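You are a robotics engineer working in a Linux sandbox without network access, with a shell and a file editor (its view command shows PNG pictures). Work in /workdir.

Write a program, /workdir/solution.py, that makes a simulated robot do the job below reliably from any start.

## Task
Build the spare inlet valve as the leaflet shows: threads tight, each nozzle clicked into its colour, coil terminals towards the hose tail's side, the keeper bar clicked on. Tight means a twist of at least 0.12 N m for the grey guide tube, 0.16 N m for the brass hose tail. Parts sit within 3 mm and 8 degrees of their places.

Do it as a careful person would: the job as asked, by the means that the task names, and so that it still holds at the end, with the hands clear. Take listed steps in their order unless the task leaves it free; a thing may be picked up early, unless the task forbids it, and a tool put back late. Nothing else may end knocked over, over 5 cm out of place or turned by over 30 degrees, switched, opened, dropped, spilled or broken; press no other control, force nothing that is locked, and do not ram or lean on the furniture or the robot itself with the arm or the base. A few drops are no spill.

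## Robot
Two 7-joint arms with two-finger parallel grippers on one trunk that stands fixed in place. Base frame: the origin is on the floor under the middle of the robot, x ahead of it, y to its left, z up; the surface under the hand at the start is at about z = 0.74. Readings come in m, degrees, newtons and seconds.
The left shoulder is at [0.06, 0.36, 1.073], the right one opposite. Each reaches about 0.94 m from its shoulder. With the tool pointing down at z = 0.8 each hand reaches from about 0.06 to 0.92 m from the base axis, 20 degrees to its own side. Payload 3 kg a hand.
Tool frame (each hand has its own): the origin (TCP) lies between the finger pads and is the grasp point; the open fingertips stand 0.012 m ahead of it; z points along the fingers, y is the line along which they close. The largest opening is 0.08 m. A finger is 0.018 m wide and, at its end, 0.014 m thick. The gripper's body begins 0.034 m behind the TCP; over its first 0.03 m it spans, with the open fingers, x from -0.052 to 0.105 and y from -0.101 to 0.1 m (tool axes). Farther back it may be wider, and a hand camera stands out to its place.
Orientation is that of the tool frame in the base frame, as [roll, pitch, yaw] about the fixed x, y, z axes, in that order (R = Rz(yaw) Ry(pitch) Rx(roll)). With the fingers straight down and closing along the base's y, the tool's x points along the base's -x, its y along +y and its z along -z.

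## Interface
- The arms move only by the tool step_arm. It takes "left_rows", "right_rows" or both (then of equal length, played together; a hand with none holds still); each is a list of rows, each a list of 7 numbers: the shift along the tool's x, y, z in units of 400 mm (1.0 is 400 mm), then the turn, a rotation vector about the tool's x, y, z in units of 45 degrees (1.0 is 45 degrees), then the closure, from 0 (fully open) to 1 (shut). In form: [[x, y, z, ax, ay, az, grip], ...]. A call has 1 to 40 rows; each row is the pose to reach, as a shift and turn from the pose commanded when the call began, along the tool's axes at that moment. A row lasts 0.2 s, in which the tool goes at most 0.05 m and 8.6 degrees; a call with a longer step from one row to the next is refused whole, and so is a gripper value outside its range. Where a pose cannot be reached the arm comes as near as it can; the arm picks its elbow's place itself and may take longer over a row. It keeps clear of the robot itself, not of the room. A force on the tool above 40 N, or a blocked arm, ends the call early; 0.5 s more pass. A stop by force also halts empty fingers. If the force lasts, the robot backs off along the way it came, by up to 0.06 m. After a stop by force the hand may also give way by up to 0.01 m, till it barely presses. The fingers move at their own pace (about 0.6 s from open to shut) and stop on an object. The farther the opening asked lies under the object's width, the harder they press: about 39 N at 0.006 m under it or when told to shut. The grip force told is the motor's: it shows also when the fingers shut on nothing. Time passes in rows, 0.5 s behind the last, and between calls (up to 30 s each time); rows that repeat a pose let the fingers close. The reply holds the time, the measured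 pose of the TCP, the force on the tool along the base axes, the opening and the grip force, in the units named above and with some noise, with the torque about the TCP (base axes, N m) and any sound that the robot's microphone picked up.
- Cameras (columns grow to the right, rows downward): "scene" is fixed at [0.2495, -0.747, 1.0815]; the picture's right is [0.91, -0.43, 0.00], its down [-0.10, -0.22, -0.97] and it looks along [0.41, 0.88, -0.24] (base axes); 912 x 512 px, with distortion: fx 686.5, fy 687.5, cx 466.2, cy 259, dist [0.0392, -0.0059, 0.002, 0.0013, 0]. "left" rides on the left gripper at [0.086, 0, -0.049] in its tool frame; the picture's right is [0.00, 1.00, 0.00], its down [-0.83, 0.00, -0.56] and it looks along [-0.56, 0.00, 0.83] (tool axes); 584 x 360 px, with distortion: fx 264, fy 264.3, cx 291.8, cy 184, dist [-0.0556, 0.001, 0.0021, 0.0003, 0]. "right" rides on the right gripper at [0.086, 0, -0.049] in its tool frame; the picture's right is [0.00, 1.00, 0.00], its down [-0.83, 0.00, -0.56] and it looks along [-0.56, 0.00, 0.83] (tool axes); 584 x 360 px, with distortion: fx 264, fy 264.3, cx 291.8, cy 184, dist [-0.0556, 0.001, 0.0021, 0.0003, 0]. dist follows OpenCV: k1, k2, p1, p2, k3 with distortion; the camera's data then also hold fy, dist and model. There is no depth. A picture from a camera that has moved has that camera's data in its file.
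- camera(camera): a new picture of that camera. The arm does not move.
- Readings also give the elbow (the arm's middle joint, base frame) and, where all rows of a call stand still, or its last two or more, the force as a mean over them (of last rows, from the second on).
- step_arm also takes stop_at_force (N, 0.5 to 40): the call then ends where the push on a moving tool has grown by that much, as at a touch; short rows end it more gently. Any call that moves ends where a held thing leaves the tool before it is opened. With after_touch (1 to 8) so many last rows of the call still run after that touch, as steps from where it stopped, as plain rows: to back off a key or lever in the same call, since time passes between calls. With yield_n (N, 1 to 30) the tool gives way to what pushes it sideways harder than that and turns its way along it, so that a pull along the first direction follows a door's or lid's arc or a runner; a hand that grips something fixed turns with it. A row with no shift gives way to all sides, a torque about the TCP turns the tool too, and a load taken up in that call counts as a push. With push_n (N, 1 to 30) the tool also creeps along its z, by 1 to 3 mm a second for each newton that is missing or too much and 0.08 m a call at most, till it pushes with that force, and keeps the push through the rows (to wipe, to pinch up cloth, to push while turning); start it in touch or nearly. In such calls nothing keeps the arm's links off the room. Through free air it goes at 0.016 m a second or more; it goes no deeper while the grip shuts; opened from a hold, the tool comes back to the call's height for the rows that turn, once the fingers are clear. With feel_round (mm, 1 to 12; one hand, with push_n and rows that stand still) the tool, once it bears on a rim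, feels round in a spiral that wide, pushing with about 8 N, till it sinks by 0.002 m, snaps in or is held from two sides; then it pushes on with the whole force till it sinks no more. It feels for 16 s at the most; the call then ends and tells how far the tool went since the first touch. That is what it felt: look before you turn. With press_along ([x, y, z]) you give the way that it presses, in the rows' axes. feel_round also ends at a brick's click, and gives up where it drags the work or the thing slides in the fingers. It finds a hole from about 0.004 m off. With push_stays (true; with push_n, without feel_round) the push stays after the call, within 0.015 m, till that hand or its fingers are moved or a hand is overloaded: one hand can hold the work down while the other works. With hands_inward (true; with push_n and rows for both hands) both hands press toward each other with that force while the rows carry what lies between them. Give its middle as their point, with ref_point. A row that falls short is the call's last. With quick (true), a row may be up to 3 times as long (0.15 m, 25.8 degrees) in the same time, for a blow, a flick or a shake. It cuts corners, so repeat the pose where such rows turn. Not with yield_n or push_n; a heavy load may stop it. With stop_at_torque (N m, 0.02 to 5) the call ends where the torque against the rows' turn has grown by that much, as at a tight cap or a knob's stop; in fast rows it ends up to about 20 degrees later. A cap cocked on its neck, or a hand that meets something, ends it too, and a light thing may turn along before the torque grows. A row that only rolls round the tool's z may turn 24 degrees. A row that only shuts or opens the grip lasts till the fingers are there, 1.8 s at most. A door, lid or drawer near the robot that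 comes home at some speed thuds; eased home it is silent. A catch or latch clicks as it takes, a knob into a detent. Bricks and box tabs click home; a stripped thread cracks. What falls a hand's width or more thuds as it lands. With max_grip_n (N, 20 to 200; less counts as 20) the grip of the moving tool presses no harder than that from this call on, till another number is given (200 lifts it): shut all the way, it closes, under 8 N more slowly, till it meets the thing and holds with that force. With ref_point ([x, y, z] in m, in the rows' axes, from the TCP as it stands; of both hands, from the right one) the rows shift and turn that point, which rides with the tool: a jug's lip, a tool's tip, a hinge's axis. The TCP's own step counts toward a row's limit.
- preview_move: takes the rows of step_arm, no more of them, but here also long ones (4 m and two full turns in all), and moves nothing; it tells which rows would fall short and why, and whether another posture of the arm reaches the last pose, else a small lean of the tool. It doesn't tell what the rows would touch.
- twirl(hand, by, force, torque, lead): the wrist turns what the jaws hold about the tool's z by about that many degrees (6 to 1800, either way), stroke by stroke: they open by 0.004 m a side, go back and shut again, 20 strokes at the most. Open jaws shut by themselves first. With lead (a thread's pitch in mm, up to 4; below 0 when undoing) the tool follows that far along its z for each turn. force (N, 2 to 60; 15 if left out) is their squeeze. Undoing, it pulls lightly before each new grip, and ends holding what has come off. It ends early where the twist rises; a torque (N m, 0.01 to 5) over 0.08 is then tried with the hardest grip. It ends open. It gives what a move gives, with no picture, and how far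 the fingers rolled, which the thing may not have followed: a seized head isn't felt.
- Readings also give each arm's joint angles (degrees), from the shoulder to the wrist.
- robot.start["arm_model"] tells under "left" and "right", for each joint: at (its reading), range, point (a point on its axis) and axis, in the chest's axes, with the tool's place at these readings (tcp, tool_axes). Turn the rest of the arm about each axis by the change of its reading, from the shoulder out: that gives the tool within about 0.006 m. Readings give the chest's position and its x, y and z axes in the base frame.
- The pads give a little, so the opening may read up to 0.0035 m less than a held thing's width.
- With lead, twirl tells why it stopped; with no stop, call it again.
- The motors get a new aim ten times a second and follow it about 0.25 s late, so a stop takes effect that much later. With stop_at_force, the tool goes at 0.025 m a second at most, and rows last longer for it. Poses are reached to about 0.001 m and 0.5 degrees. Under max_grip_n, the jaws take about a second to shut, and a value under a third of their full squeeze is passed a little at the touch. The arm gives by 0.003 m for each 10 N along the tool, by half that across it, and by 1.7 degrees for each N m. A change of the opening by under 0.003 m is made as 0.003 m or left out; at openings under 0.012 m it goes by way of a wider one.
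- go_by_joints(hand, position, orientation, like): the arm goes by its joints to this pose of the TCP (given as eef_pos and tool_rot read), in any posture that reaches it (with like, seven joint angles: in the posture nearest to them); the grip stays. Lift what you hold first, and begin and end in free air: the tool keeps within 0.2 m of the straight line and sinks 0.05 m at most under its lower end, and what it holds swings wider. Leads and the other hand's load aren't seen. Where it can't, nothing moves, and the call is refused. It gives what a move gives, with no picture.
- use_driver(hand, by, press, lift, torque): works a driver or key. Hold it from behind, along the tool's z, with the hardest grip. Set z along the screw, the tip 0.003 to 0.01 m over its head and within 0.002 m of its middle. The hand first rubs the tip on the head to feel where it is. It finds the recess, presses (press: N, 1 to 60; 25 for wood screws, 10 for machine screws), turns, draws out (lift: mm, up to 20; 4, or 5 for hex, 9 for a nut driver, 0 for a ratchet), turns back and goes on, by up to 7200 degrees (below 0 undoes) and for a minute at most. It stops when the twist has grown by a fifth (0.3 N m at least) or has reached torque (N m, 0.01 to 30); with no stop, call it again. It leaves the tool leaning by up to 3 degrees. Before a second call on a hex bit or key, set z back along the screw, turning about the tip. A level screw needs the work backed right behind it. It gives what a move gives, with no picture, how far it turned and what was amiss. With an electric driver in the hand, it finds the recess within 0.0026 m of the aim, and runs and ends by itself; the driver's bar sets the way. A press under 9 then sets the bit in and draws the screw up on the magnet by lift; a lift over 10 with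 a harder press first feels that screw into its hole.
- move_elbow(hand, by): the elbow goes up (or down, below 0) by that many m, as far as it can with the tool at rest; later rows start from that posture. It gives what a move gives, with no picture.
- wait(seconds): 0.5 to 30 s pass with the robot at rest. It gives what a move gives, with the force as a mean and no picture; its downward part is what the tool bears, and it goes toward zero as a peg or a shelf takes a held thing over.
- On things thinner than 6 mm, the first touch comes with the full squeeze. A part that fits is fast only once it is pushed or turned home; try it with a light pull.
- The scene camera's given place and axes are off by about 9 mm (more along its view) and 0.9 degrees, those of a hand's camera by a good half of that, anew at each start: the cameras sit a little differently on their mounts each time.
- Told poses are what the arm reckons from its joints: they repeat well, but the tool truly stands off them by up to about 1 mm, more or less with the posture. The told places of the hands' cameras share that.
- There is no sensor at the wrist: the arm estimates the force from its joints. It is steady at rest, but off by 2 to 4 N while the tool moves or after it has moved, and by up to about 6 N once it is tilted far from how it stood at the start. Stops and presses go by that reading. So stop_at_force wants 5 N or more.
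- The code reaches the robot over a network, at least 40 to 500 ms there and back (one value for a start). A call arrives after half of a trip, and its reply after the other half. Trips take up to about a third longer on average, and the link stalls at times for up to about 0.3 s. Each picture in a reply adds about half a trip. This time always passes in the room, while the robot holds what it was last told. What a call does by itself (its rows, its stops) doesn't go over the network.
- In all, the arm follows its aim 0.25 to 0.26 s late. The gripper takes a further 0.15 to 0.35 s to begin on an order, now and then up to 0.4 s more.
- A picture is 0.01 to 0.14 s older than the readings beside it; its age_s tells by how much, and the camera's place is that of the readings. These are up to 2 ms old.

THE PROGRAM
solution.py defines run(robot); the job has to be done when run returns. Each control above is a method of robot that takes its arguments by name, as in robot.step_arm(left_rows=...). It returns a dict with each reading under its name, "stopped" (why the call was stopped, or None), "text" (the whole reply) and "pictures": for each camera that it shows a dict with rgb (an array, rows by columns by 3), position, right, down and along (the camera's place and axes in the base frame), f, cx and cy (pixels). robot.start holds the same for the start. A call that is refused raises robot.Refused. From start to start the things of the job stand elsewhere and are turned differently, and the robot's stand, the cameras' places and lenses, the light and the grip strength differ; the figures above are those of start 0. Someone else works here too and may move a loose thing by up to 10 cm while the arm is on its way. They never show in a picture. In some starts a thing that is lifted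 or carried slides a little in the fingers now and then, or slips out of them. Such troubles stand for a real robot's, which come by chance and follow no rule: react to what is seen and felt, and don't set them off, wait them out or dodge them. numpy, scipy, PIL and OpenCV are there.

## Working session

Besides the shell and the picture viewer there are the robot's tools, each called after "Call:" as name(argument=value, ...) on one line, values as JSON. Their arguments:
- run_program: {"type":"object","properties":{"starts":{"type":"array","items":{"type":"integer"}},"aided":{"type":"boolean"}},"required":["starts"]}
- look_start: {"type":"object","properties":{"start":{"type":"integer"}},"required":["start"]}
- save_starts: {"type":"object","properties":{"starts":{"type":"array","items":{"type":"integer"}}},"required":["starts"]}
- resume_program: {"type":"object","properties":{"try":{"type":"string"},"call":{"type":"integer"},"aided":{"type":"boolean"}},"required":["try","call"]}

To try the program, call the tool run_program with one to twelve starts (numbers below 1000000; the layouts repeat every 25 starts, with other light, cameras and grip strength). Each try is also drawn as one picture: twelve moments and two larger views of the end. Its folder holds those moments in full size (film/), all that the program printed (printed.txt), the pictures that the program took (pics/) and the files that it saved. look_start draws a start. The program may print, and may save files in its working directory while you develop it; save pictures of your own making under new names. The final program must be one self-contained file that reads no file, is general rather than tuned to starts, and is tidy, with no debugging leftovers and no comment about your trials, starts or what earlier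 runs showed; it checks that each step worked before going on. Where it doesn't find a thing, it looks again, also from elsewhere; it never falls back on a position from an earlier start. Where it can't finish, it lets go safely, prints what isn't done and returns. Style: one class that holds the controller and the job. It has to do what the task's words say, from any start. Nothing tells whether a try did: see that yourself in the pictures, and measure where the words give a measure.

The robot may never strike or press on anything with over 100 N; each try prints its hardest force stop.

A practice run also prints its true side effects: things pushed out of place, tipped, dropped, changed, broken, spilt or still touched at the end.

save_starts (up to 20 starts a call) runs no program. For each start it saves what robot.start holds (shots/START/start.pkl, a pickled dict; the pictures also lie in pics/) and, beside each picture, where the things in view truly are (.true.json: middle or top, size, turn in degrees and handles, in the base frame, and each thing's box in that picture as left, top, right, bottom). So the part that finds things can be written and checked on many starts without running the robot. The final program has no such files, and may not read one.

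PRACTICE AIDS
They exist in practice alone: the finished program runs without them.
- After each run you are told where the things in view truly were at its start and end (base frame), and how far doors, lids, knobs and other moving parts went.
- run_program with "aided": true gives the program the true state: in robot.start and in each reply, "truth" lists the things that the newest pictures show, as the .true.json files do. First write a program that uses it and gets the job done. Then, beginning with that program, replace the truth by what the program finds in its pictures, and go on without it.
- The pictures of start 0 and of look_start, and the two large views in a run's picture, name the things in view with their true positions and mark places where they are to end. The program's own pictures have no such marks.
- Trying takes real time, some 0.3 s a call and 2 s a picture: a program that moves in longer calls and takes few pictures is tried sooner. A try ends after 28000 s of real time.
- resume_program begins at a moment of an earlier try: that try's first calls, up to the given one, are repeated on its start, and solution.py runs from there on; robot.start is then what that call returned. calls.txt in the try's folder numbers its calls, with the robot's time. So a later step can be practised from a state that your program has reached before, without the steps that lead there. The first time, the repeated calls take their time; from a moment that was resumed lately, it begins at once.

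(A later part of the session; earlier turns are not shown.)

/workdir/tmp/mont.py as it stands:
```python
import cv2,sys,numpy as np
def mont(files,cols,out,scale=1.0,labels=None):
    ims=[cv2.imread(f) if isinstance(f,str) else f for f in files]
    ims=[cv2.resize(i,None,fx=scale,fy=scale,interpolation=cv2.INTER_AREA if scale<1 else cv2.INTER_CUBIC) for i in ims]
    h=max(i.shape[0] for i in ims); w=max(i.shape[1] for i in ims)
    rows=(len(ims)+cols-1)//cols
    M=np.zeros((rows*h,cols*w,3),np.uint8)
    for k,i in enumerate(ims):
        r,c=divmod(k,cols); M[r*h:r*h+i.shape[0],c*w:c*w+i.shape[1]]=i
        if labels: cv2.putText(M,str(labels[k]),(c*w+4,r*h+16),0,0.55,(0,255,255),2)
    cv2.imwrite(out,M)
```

View /workdir/tmp/a.png

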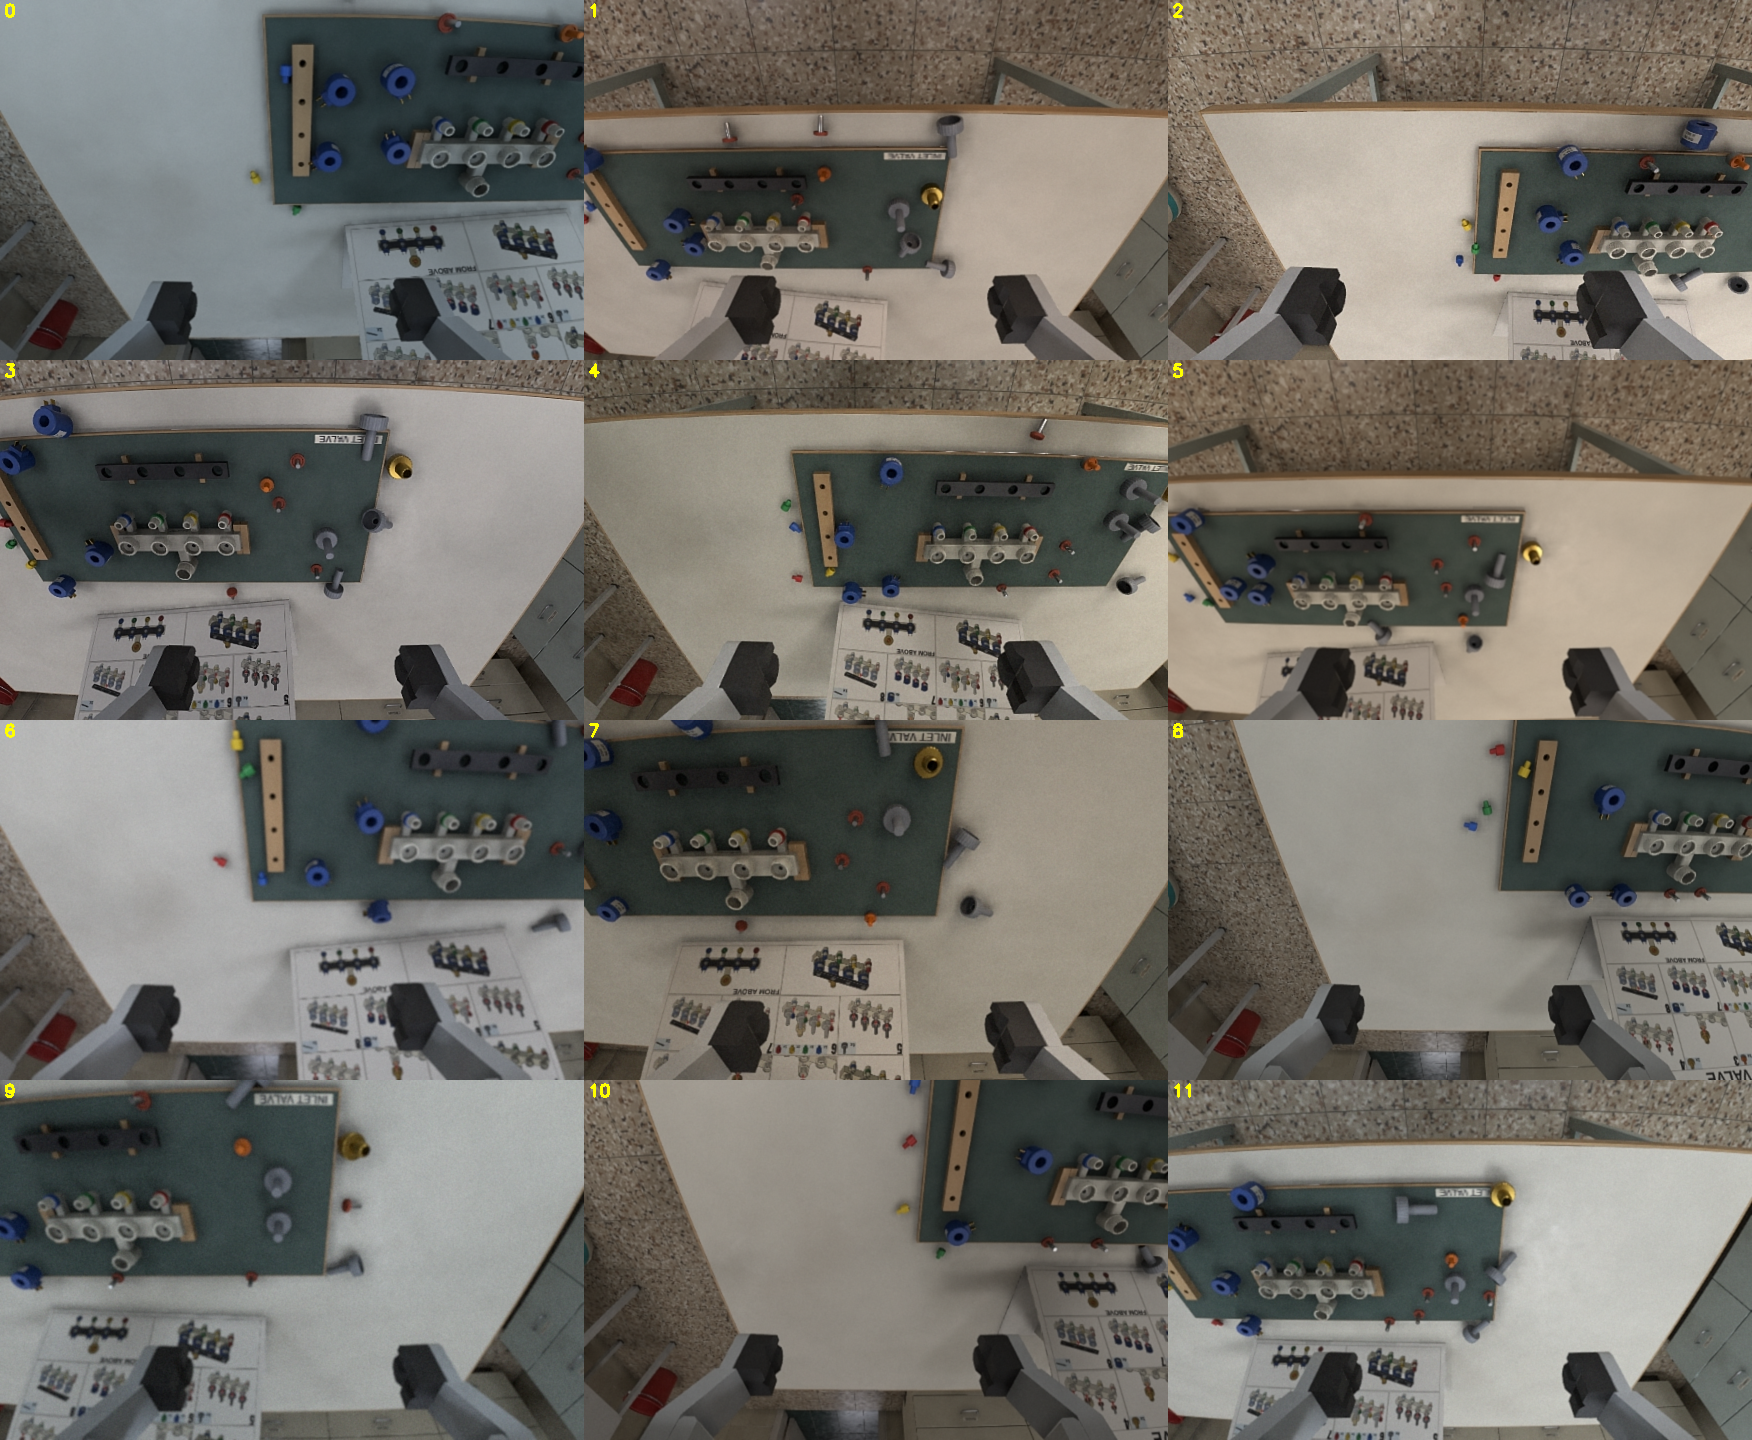

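```bash
cd /workdir; mkdir -p dev
cat > dev/base.py <<'E'
import numpy as np, time, pickle, json, cv2
from scipy.spatial.transform import Rotation as Ro
DOWN=np.diag([-1.,1,-1])
CAM_R=np.array([[0,1,0],[-.827,0,-.5622],[-.5622,0,.827]]).T
CAM_P=np.array([.086,0,-.049])
def Rz(d): return Ro.from_euler('z',d,degrees=True).as_matrix()
def Ry(d): return Ro.from_euler('y',d,degrees=True).as_matrix()
def Rx(d): return Ro.from_euler('x',d,degrees=True).as_matrix()
def pose(r,h):
    return np.array(r[h+'_eef_pos']), Ro.from_euler('xyz',r[h+'_tool_rot'],degrees=True).as_matrix()
class Dev:
    def __init__(s,robot):
        s.robot=robot; s.r=robot.start; s.g={h:1-s.r[h+'_gripper_width']/.08 if s.r[h+'_finger_force']<5 else 1 for h in('left','right')}; s.n=0
        s.g={h:float(np.clip(g,0,1)) for h,g in s.g.items()}
    def show(s,h,tag=''):
        r=s.r
        extra=[l for l in r['text'].split('\n') if not l.startswith(('left_','right_','chest','t:','left joints','right joints'))]
        print(tag,'t',r['t'],h,r[h+'_eef_pos'],r[h+'_tool_rot'],'F',r[h+'_contact_force'],'T',r[h+'_torque'],'w',r[h+'_gripper_width'],r[h+'_finger_force'],'q',r[h+'_joint angles'],'STOP' if r['stopped'] else '',r['stopped'] or '',extra)
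    def go(s,h,p,R,g=None,step=.04,hold=1,quiet=False,**kw):
        if g is not None: s.g[h]=g
        p0,R0=pose(s.r,h)
        d=R0.T@(np.array(p)-p0); w=Ro.from_matrix(R0.T@R).as_rotvec(degrees=True)
        n=int(max(np.linalg.norm(d)/step,np.linalg.norm(w)/8,0))+1
        rows=[list(d*k/n/0.4)+list(w*k/n/45)+[s.g[h]] for k in range(1,n+1)]
        rows+= [rows[-1]]*hold
        s.r=s.robot.step_arm(**{h+'_rows':rows[:40]},**kw)
        if not quiet: s.show(h,'go')
    def grip(s,h,g,**kw):
        s.g[h]=g
        s.r=s.robot.step_arm(**{h+'_rows':[[0,0,0,0,0,0,g]]},**kw); s.show(h,'grip')
    def snap(s,h,name=None):
        r=s.robot.camera(camera=h); p=r['pictures'][h]
        p=dict(p); p['hand']=h
        if h!='scene':
            p['tcp'],p['R']=pose(s.r,h); p['w']=s.r[h+'_gripper_width']
        p['truth']=r.get('truth')
        s.n+=1
        pickle.dump(p,open(f'{name or "v%02d"%s.n}.pkl','wb'))
        return p
    def look(s,h,target,dist,yaw=0,tilt=0,name=None,**kw):
        "camera axis through target; tool = Rz(yaw) Ry(tilt) DOWN"
        R=Rz(yaw)@Ry(tilt)@DOWN
        c=np.array(target)-R@CAM_R[:,2]*dist
        s.go(h,c-R@CAM_P,R,hold=2,**kw)
        return s.snap(h,name)
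E
cat > solution.py <<'E'
import sys; sys.path.insert(0,'/workdir/dev')
from base import *
def run(robot):
    d=Dev(robot)
    d.go('right',[0.5,-0.45,1.05],DOWN)
    B=[0.655,-0.0,0.78]
    L='left'
    d.look(L,[0.62,0,0.75],.33,0,25)
    d.look(L,B,.2,0,25)
    d.look(L,B,.16,0,0)
    d.look(L,B,.16,-45,0)
    d.look(L,B,.18,-85,0)
    d.look(L,B,.16,0,0,quiet=True,name='x')
    d.look(L,B,.16,45,0)
    d.look(L,B,.18,85,0)
    d.look(L,B,.17,30,-25)
    d.look(L,[0.65,0.05,0.78],.14,0,-20)
    d.look(L,[0.65,-0.05,0.78],.14,0,15)
    d.look(L,[0.54,0.0,0.76],.14,0,10)
    d.look(L,[0.54,0.0,0.76],.16,60,-10)
    # parts
    d.look(L,[0.462,-0.052,0.754],.15,0,10)
    d.look(L,[0.462,-0.052,0.754],.15,-70,0)
    d.look(L,[0.498,0.017,0.765],.14,0,-20)
    d.look(L,[0.494,0.13,0.765],.14,0,-20)
    d.look(L,[0.51,0.255,0.765],.15,0,-20)
    d.look(L,[0.51,0.255,0.765],.15,0,15)
    d.look(L,[0.6,0.195,0.775],.16,0,-20)
    d.look(L,[0.763,0.08,0.757],.15,-30,10)
    d.look(L,[0.806,0.231,0.753],.14,10,15)
    d.look(L,[0.806,0.231,0.753],.14,-70,-10)
    d.go(L,[0.6,0.3,1.0],DOWN)
    d.snap(L); d.grip(L,.5); d.snap(L); d.grip(L,1); d.snap(L); d.grip(L,0)
    Rr='right'
    d.look(Rr,[0.634,-0.366,0.747],.13,0,10)
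    d.look(Rr,[0.634,-0.366,0.747],.13,60,10)
    d.look(Rr,[0.602,-0.232,0.766],.15,0,-20)
    d.look(Rr,[0.602,-0.232,0.766],.15,70,-10)
    d.look(Rr,[0.602,-0.232,0.766],.15,0,25)
    d.look(Rr,[0.775,-0.302,0.747],.13,0,10)
    # view the left hand with the right camera
    d.go(Rr,[0.55,-0.2,1.0],DOWN)
    d.go(L,[0.6,0.1,0.92],DOWN)
    d.go(Rr,[0.6,-0.15,0.98],Rz(90)@Ry(-45)@DOWN); d.snap(Rr)
    d.go(L,[0.6,0.1,0.92],Rz(80)@DOWN); d.snap(Rr)
    d.snap('scene')
E
```

```text
(no output)
```

Call:
run_program(starts=[2])

```text
start 2: the program ran to its end; ended at 86 s after 73 calls; force stops 0; side effects: none; picture: runs/004_start2/film.png
truly, at the start (base frame, m): diaphragm plunger middle [0.789, -0.084, 0.747], turned 134.0 degrees; blue solenoid coil middle [0.505, -0.223, 0.766], turned -55.0 degrees; diaphragm plunger middle [0.494, 0.13, 0.764], turned 148.0 degrees; blue solenoid coil middle [0.602, -0.232, 0.766], turned 6.0 degrees; diaphragm plunger middle [0.507, -0.113, 0.764], turned -85.0 degrees; blue solenoid coil middle [0.686, -0.187, 0.766], turned -123.0 degrees; diaphragm plunger middle [0.683, 0.257, 0.764], turned 70.0 degrees; blue solenoid coil middle [0.462, -0.052, 0.754], turned 92.0 degrees; orange inlet strainer middle [0.498, 0.017, 0.765], turned -114.0 degrees; grey guide tube middle [0.763, 0.08, 0.757], turned 50.0 degrees; red flow nozzle middle [0.775, -0.302, 0.747], turned -6.0 degrees; grey guide tube middle [0.598, 0.195, 0.779], turned -90.0 degrees; yellow flow nozzle middle [0.634, -0.366, 0.747], turned -62.0 degrees; grey guide tube middle [0.658, 0.195, 0.779], turned -90.0 degrees; green flow nozzle middle [0.678, -0.348, 0.758], turned 87.0 degrees; grey guide tube middle [0.806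, 0.231, 0.753], turned 100.0 degrees
truly, at the end (base frame, m): diaphragm plunger middle [0.789, -0.084, 0.747], turned 134.0 degrees; diaphragm plunger middle [0.494, 0.13, 0.764], turned 148.0 degrees; diaphragm plunger middle [0.683, 0.257, 0.764], turned 70.0 degrees; blue solenoid coil middle [0.462, -0.052, 0.754], turned 92.0 degrees; orange inlet strainer middle [0.498, 0.017, 0.765], turned -114.0 degrees; grey guide tube middle [0.763, 0.08, 0.757], turned 50.0 degrees; red flow nozzle middle [0.775, -0.302, 0.747], turned -6.0 degrees; grey guide tube middle [0.598, 0.195, 0.779], turned -90.0 degrees; grey guide tube middle [0.658, 0.195, 0.779], turned -90.0 degrees; grey guide tube middle [0.806, 0.231, 0.753], turned 100.0 degrees; brass hose tail middle [0.526, 0.239, 0.771], turned -18.0 degrees; black keeper bar middle [0.543, -0.04, 0.763], turned -90.0 degrees; inlet valve body middle [0.667, -0.04, 0.769], turned -90.0 degrees; inlet valve work board middle [0.628, -0.04, 0.751], turned -90.0 degrees; inlet valve leaflet middle [0.944, -0.073, 0.873], turned -95.0 degrees
s)']
go t 52.9 left [0.8051, 0.2353, 0.8206] [179.7, 9.9, 109.9] F [-1.1, 0.1, 0.3] T [-0.24, -0.26, 0.18] w 0.08 0.0 q [-11.3, 56.6, 26.6, 76.3, -17.8, 47.1, -54.9]   []
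go t 55.7 left [0.6002, 0.3006, 1.0001] [180.0, -0.2, -179.9] F [-0.6, -0.3, 0.3] T [-0.16, -0.11, 0.2] w 0.08 0.0 q [-13.0, 4.2, 19.5, 124.6, -1.8, 51.6, 7.7]   []
grip t 56.9 left [0.6002, 0.2997, 1.0002] [180.0, 0.0, -179.9] F [-0.8, 0.2, 0.4] T [-0.15, -0.16, 0.19] w 0.04 0.0 q [-13.0, 4.2, 19.5, 124.7, -1.7, 51.4, 7.6]   []
grip t 58.1 left [0.6002, 0.2997, 1.0002] [180.0, 0.0, -179.9] F [-0.6, 0.1, 0.5] T [-0.15, -0.15, 0.18] w 0.0 25.1 q [-13.0, 4.2, 19.5, 124.7, -1.7, 51.4, 7.6]   []
grip t 59.5 left [0.6002, 0.2997, 1.0002] [180.0, 0.0, -179.9] F [-0.7, 0.2, 0.5] T [-0.15, -0.16, 0.18] w 0.0798 0.1 q [-13.0, 4.2, 19.5, 124.7, -1.7, 51.4, 7.6]   []
go t 62.0 right [0.6579, -0.3648, 0.8029] [179.9, -9.7, 179.9] F [0.0, -1.2, 0.6] T [0.14, -0.07, -0.09] w 0.08 0.0 q [-1.0, 35.7, 0.6, 107.9, -0.4, 46.1, -0.1]   []
go t 64.7 right [0.6452, -0.346, 0.803] [179.8, -9.9, -120.1] F [-0.8, 1.0, 1.0] T [0.06, -0.37, -0.01] w 0.08 0.0 q [-3.7, 33.0, 6.6, 113.9, -18.6, 40.3, -43.0]   []
go t 67.5 right [0.5775, -0.2326, 0.8365] [179.9, 20.0, -179.9] F [0.7, -0.1, -0.1] T [0.13, -0.03, -0.02] w 0.08 0.0 q [28.8, 20.4, -15.2, 142.1, -9.7, -1.2, 25.0]   []
go t 70.3 right [0.598, -0.2428, 0.8406] [180.0, 9.6, -110.0] F [1.0, -0.2, 0.0] T [0.07, 0.02, -0.02] w 0.08 0.0 q [-26.3, 26.2, 35.2, 130.2, -15.0, 24.4, -51.0]   []
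go t 73.3 right [0.635, -0.2322, 0.833] [-180.0, -24.8, -179.9] F [0.0, 0.1, 1.4] T [0.04, -0.08, -0.09] w 0.08 0.2 q [-2.9, 40.1, 16.5, 95.7, -5.9, 70.0, 15.2]   []
go t 75.3 right [0.7975, -0.3019, 0.8019] [179.6, -10.3, 179.9] F [0.6, 0.6, 1.0] T [-0.07, -0.06, -0.04] w 0.08 0.1 q [-2.3, 62.9, 11.4, 58.4, -9.6, 69.9, 8.2]   []
go t 77.9 right [0.5495, -0.1997, 0.9989] [-179.8, 0.1, 179.9] F [1.5, 1.3, 1.6] T [0.03, 0.09, 0.07] w 0.08 0.0 q [-3.8, -0.5, 22.0, 130.5, 0.0, 50.0, 18.3]   []
go t 80.0 left [0.5992, 0.0995, 0.9202] [180.0, 0.0, -179.9] F [0.5, 0.3, 1.1] T [-0.13, -0.1, 0.22] w 0.0798 0.1 q [0.6, 21.6, 26.3, 115.8, -13.2, 45.4, 34.7]   []
go t 83.4 right [0.6004, -0.1498, 0.9803] [-179.4, 45.3, -89.4] F [3.1, -0.4, -0.5] T [0.2, 0.21, 0.06] w 0.08 0.0 q [-8.2, 11.6, 20.6, 124.0, 56.5, 50.4, -118.4]   []
go t 86.2 left [0.6004, 0.1002, 0.92] [-179.9, -0.1, -100.4] F [0.5, -0.1, 1.4] T [0.04, 0.0, 0.19] w 0.0798 0.0 q [13.0, 20.0, 13.1, 116.0, -6.2, 44.6, 109.5]   []
```

```bash
cd /workdir; ls runs/004_start2/*.pkl | wc -l; cat > dev/view.py <<'E'
import sys,pickle,cv2,glob,numpy as np
sys.path.insert(0,'/workdir/tmp')
from mont import mont
def load(f): return pickle.load(open(f,'rb'))
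def bgr(p,gain=1.3,flip=True):
    i=np.clip(p['rgb'][...,::-1].astype(float)*gain,0,255).astype(np.uint8)
    return np.ascontiguousarray(i[::-1,::-1]) if flip and p['hand']!='scene' else i
if __name__=='__main__':
    run=glob.glob(f'/workdir/runs/{sys.argv[1]}*')[0]; cols=int(sys.argv[2]); sc=float(sys.argv[3]); names=sys.argv[4:]
    names=[n if not n.isdigit() else 'v%02d'%int(n) for n in names]
    mont([bgr(load(f'{run}/{n}.pkl')) for n in names],cols,'/workdir/tmp/a.png',sc,names)
E
python3 dev/view.py 004 3 1.1 1 2 3 4 5 7 8 9 10 11 12 13
```

```text
35
```

View /workdir/tmp/a.png

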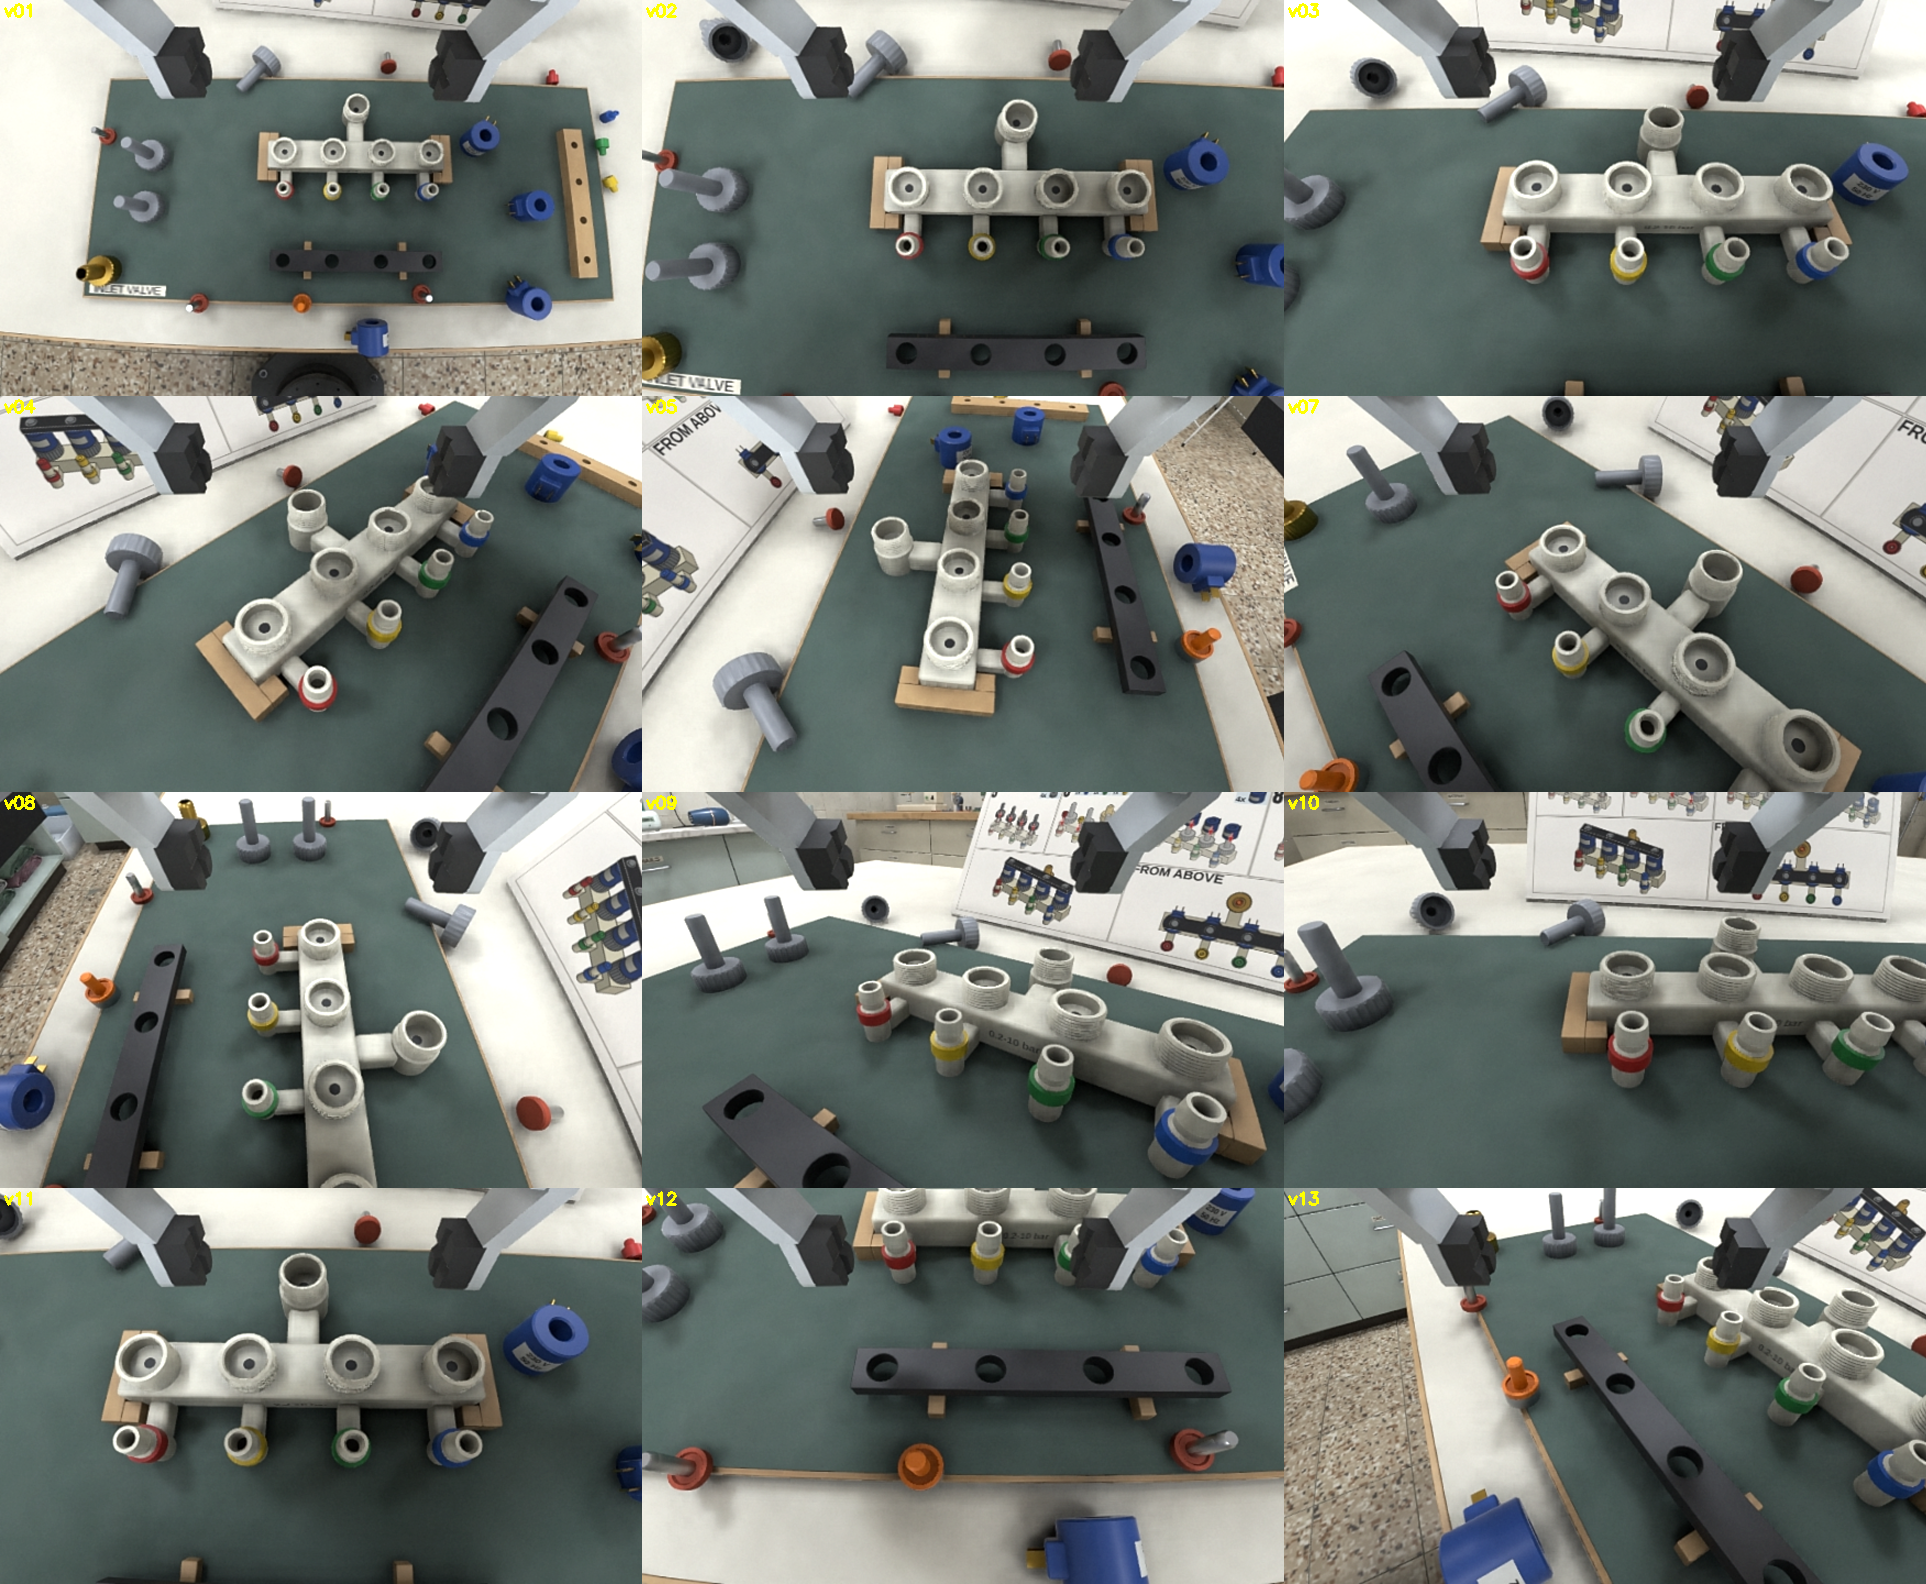

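```bash
cd /workdir; python3 - <<'E'
import sys; sys.path.insert(0,'dev')
from view import *
ims=[];lab=[]
for n in [14,15,16,17,18,19,20,21,22,23,27,28,29,30,31,32]:
    i=bgr(load(f'runs/004_start2/v{n:02d}.pkl'))
    ims.append(i[176-75:176+75,292-75:292+75]); lab.append(n)
mont(ims,4,'tmp/a.png',3,lab)
mont([bgr(load(f'runs/004_start2/v{n:02d}.pkl'),1.2) for n in [24,26,33,34]],2,'tmp/b.png',1.5)
E
```

```text
(no output)
```

View /workdir/tmp/a.png

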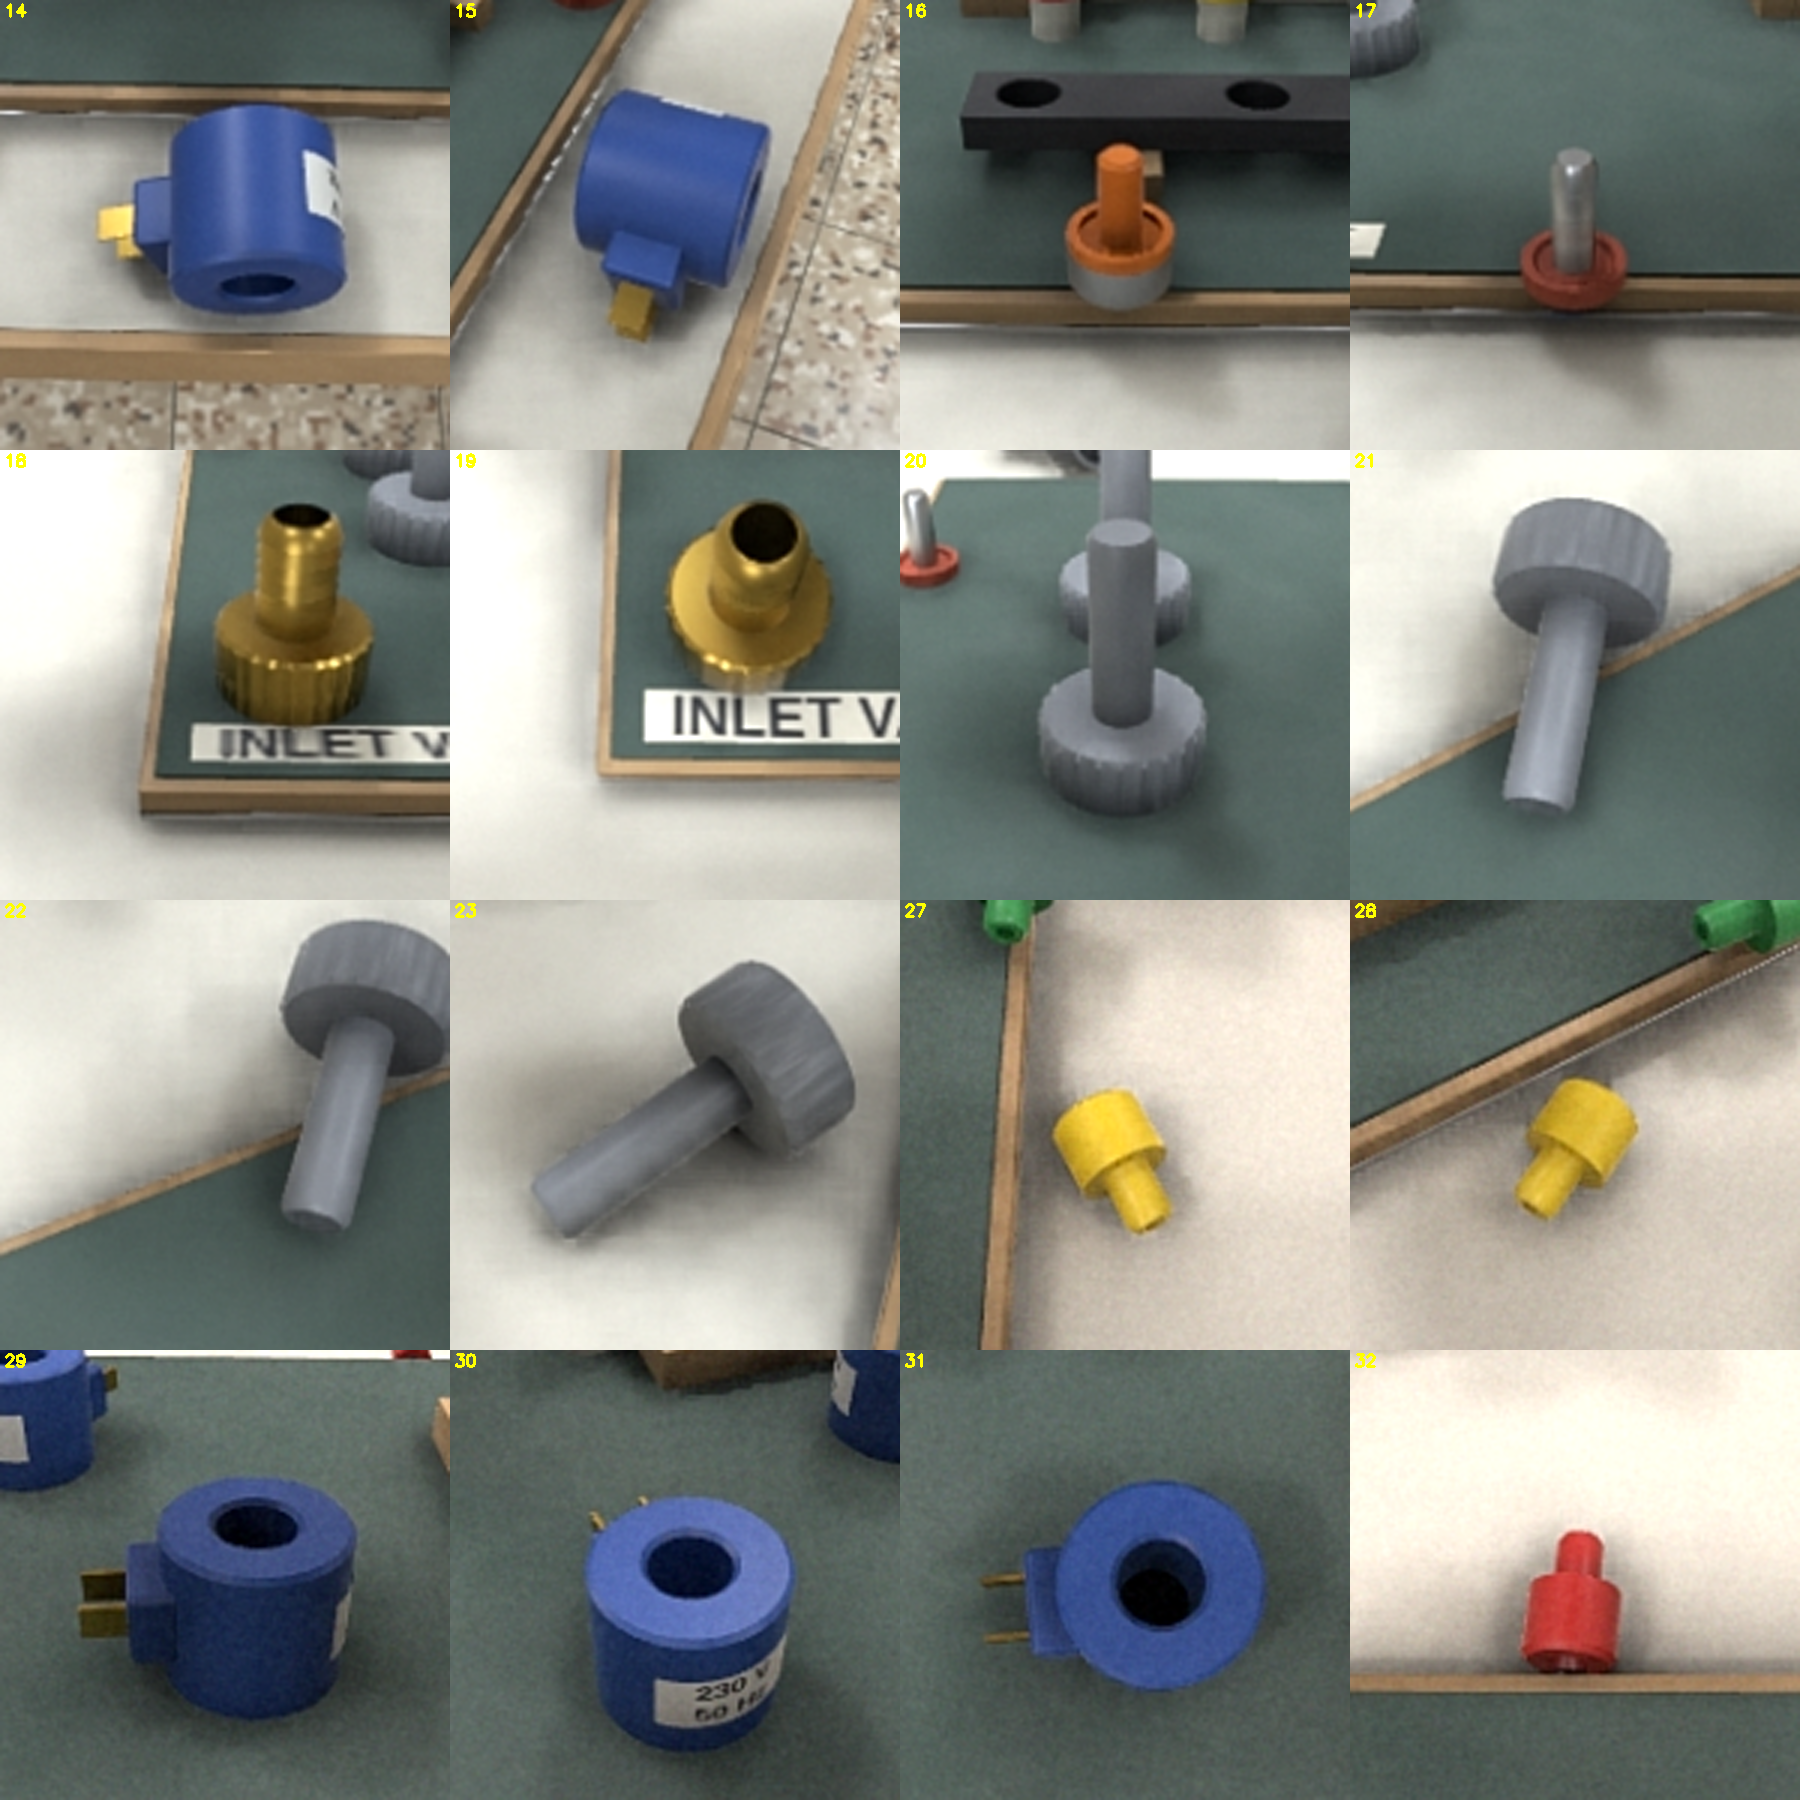

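View /workdir/tmp/b.png

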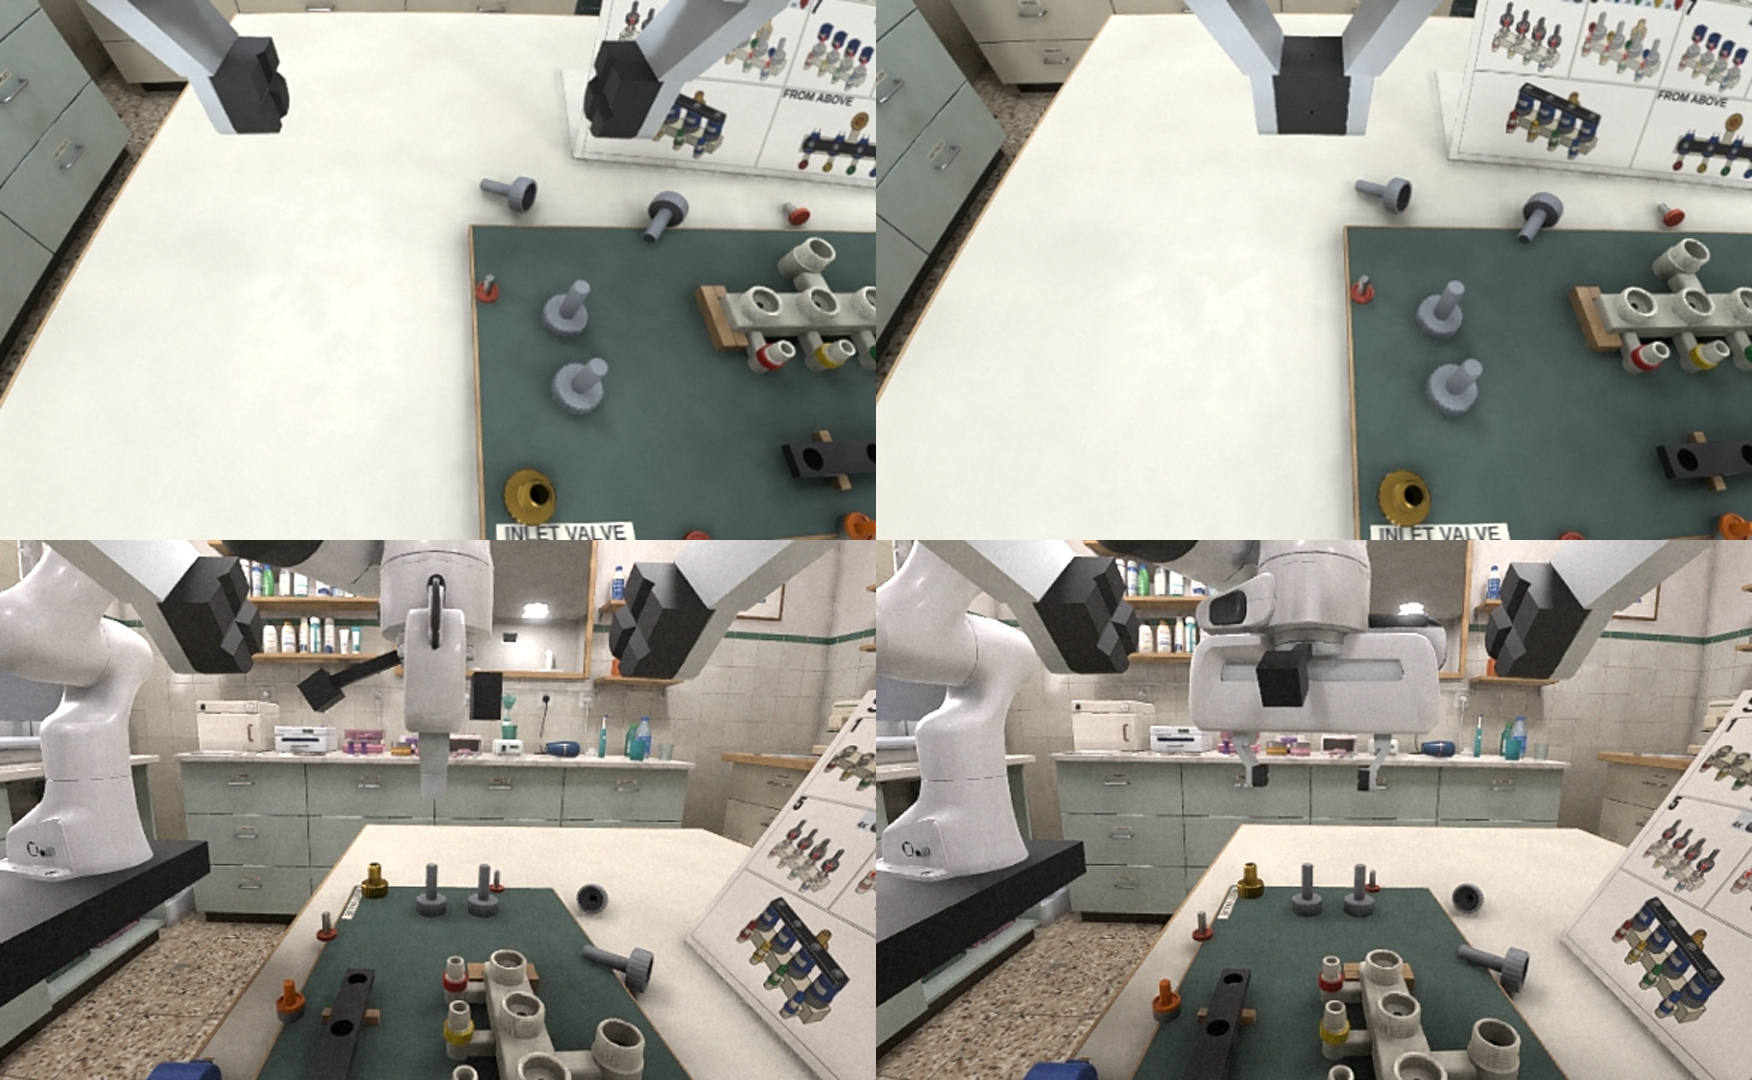

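```bash
cd /workdir; cat > solution.py <<'E'
import sys; sys.path.insert(0,'/workdir/dev')
from base import *
def run(robot):
    d=Dev(robot)
    L,R='left','right'
    d.go(R,[0.55,-0.2,1.0],DOWN)
    d.go(L,[0.55,0.1,0.98],DOWN)
    def camlook(h,target,dist,Rt):
        c=np.array(target)-Rt@CAM_R[:,2]*dist
        d.go(h,c-Rt@CAM_P,Rt,hold=2); d.snap(h)
    # left hand turned so that its fingers can be seen from the right
    d.go(L,[0.55,0.1,0.98],Rz(-90)@Ry(-40)@DOWN)
    camlook(R,[0.55,0.1,0.98],.16,Rz(90)@Ry(-55)@DOWN)
    d.go(L,[0.55,0.1,0.98],Rz(-90)@Ry(-90)@DOWN)
    camlook(R,[0.55,0.1,0.98],.15,Rz(90)@Ry(-55)@DOWN)
    d.grip(L,.8); d.snap(R); d.snap(L); d.grip(L,0)
    camlook(R,[0.55,0.1,0.98],.2,Rz(90)@Ry(-55)@DOWN)
    d.go(L,[0.55,0.1,0.98],Rz(-50)@Ry(-40)@DOWN)
    camlook(R,[0.55,0.1,0.98],.17,Rz(90)@Ry(-55)@DOWN)
    camlook(R,[0.55,0.1,0.98],.28,Rz(90)@Ry(-55)@DOWN)
    d.go(L,[0.55,0.1,0.98],DOWN)
    camlook(R,[0.55,0.1,1.03],.28,Rz(90)@Ry(-55)@DOWN)
    d.go(L,[0.55,0.1,0.98],Rz(90)@DOWN); d.snap(R)
    d.go(L,[0.55,0.1,0.98],Rz(130)@DOWN); d.snap(R)
E
```

```text
(no output)
```

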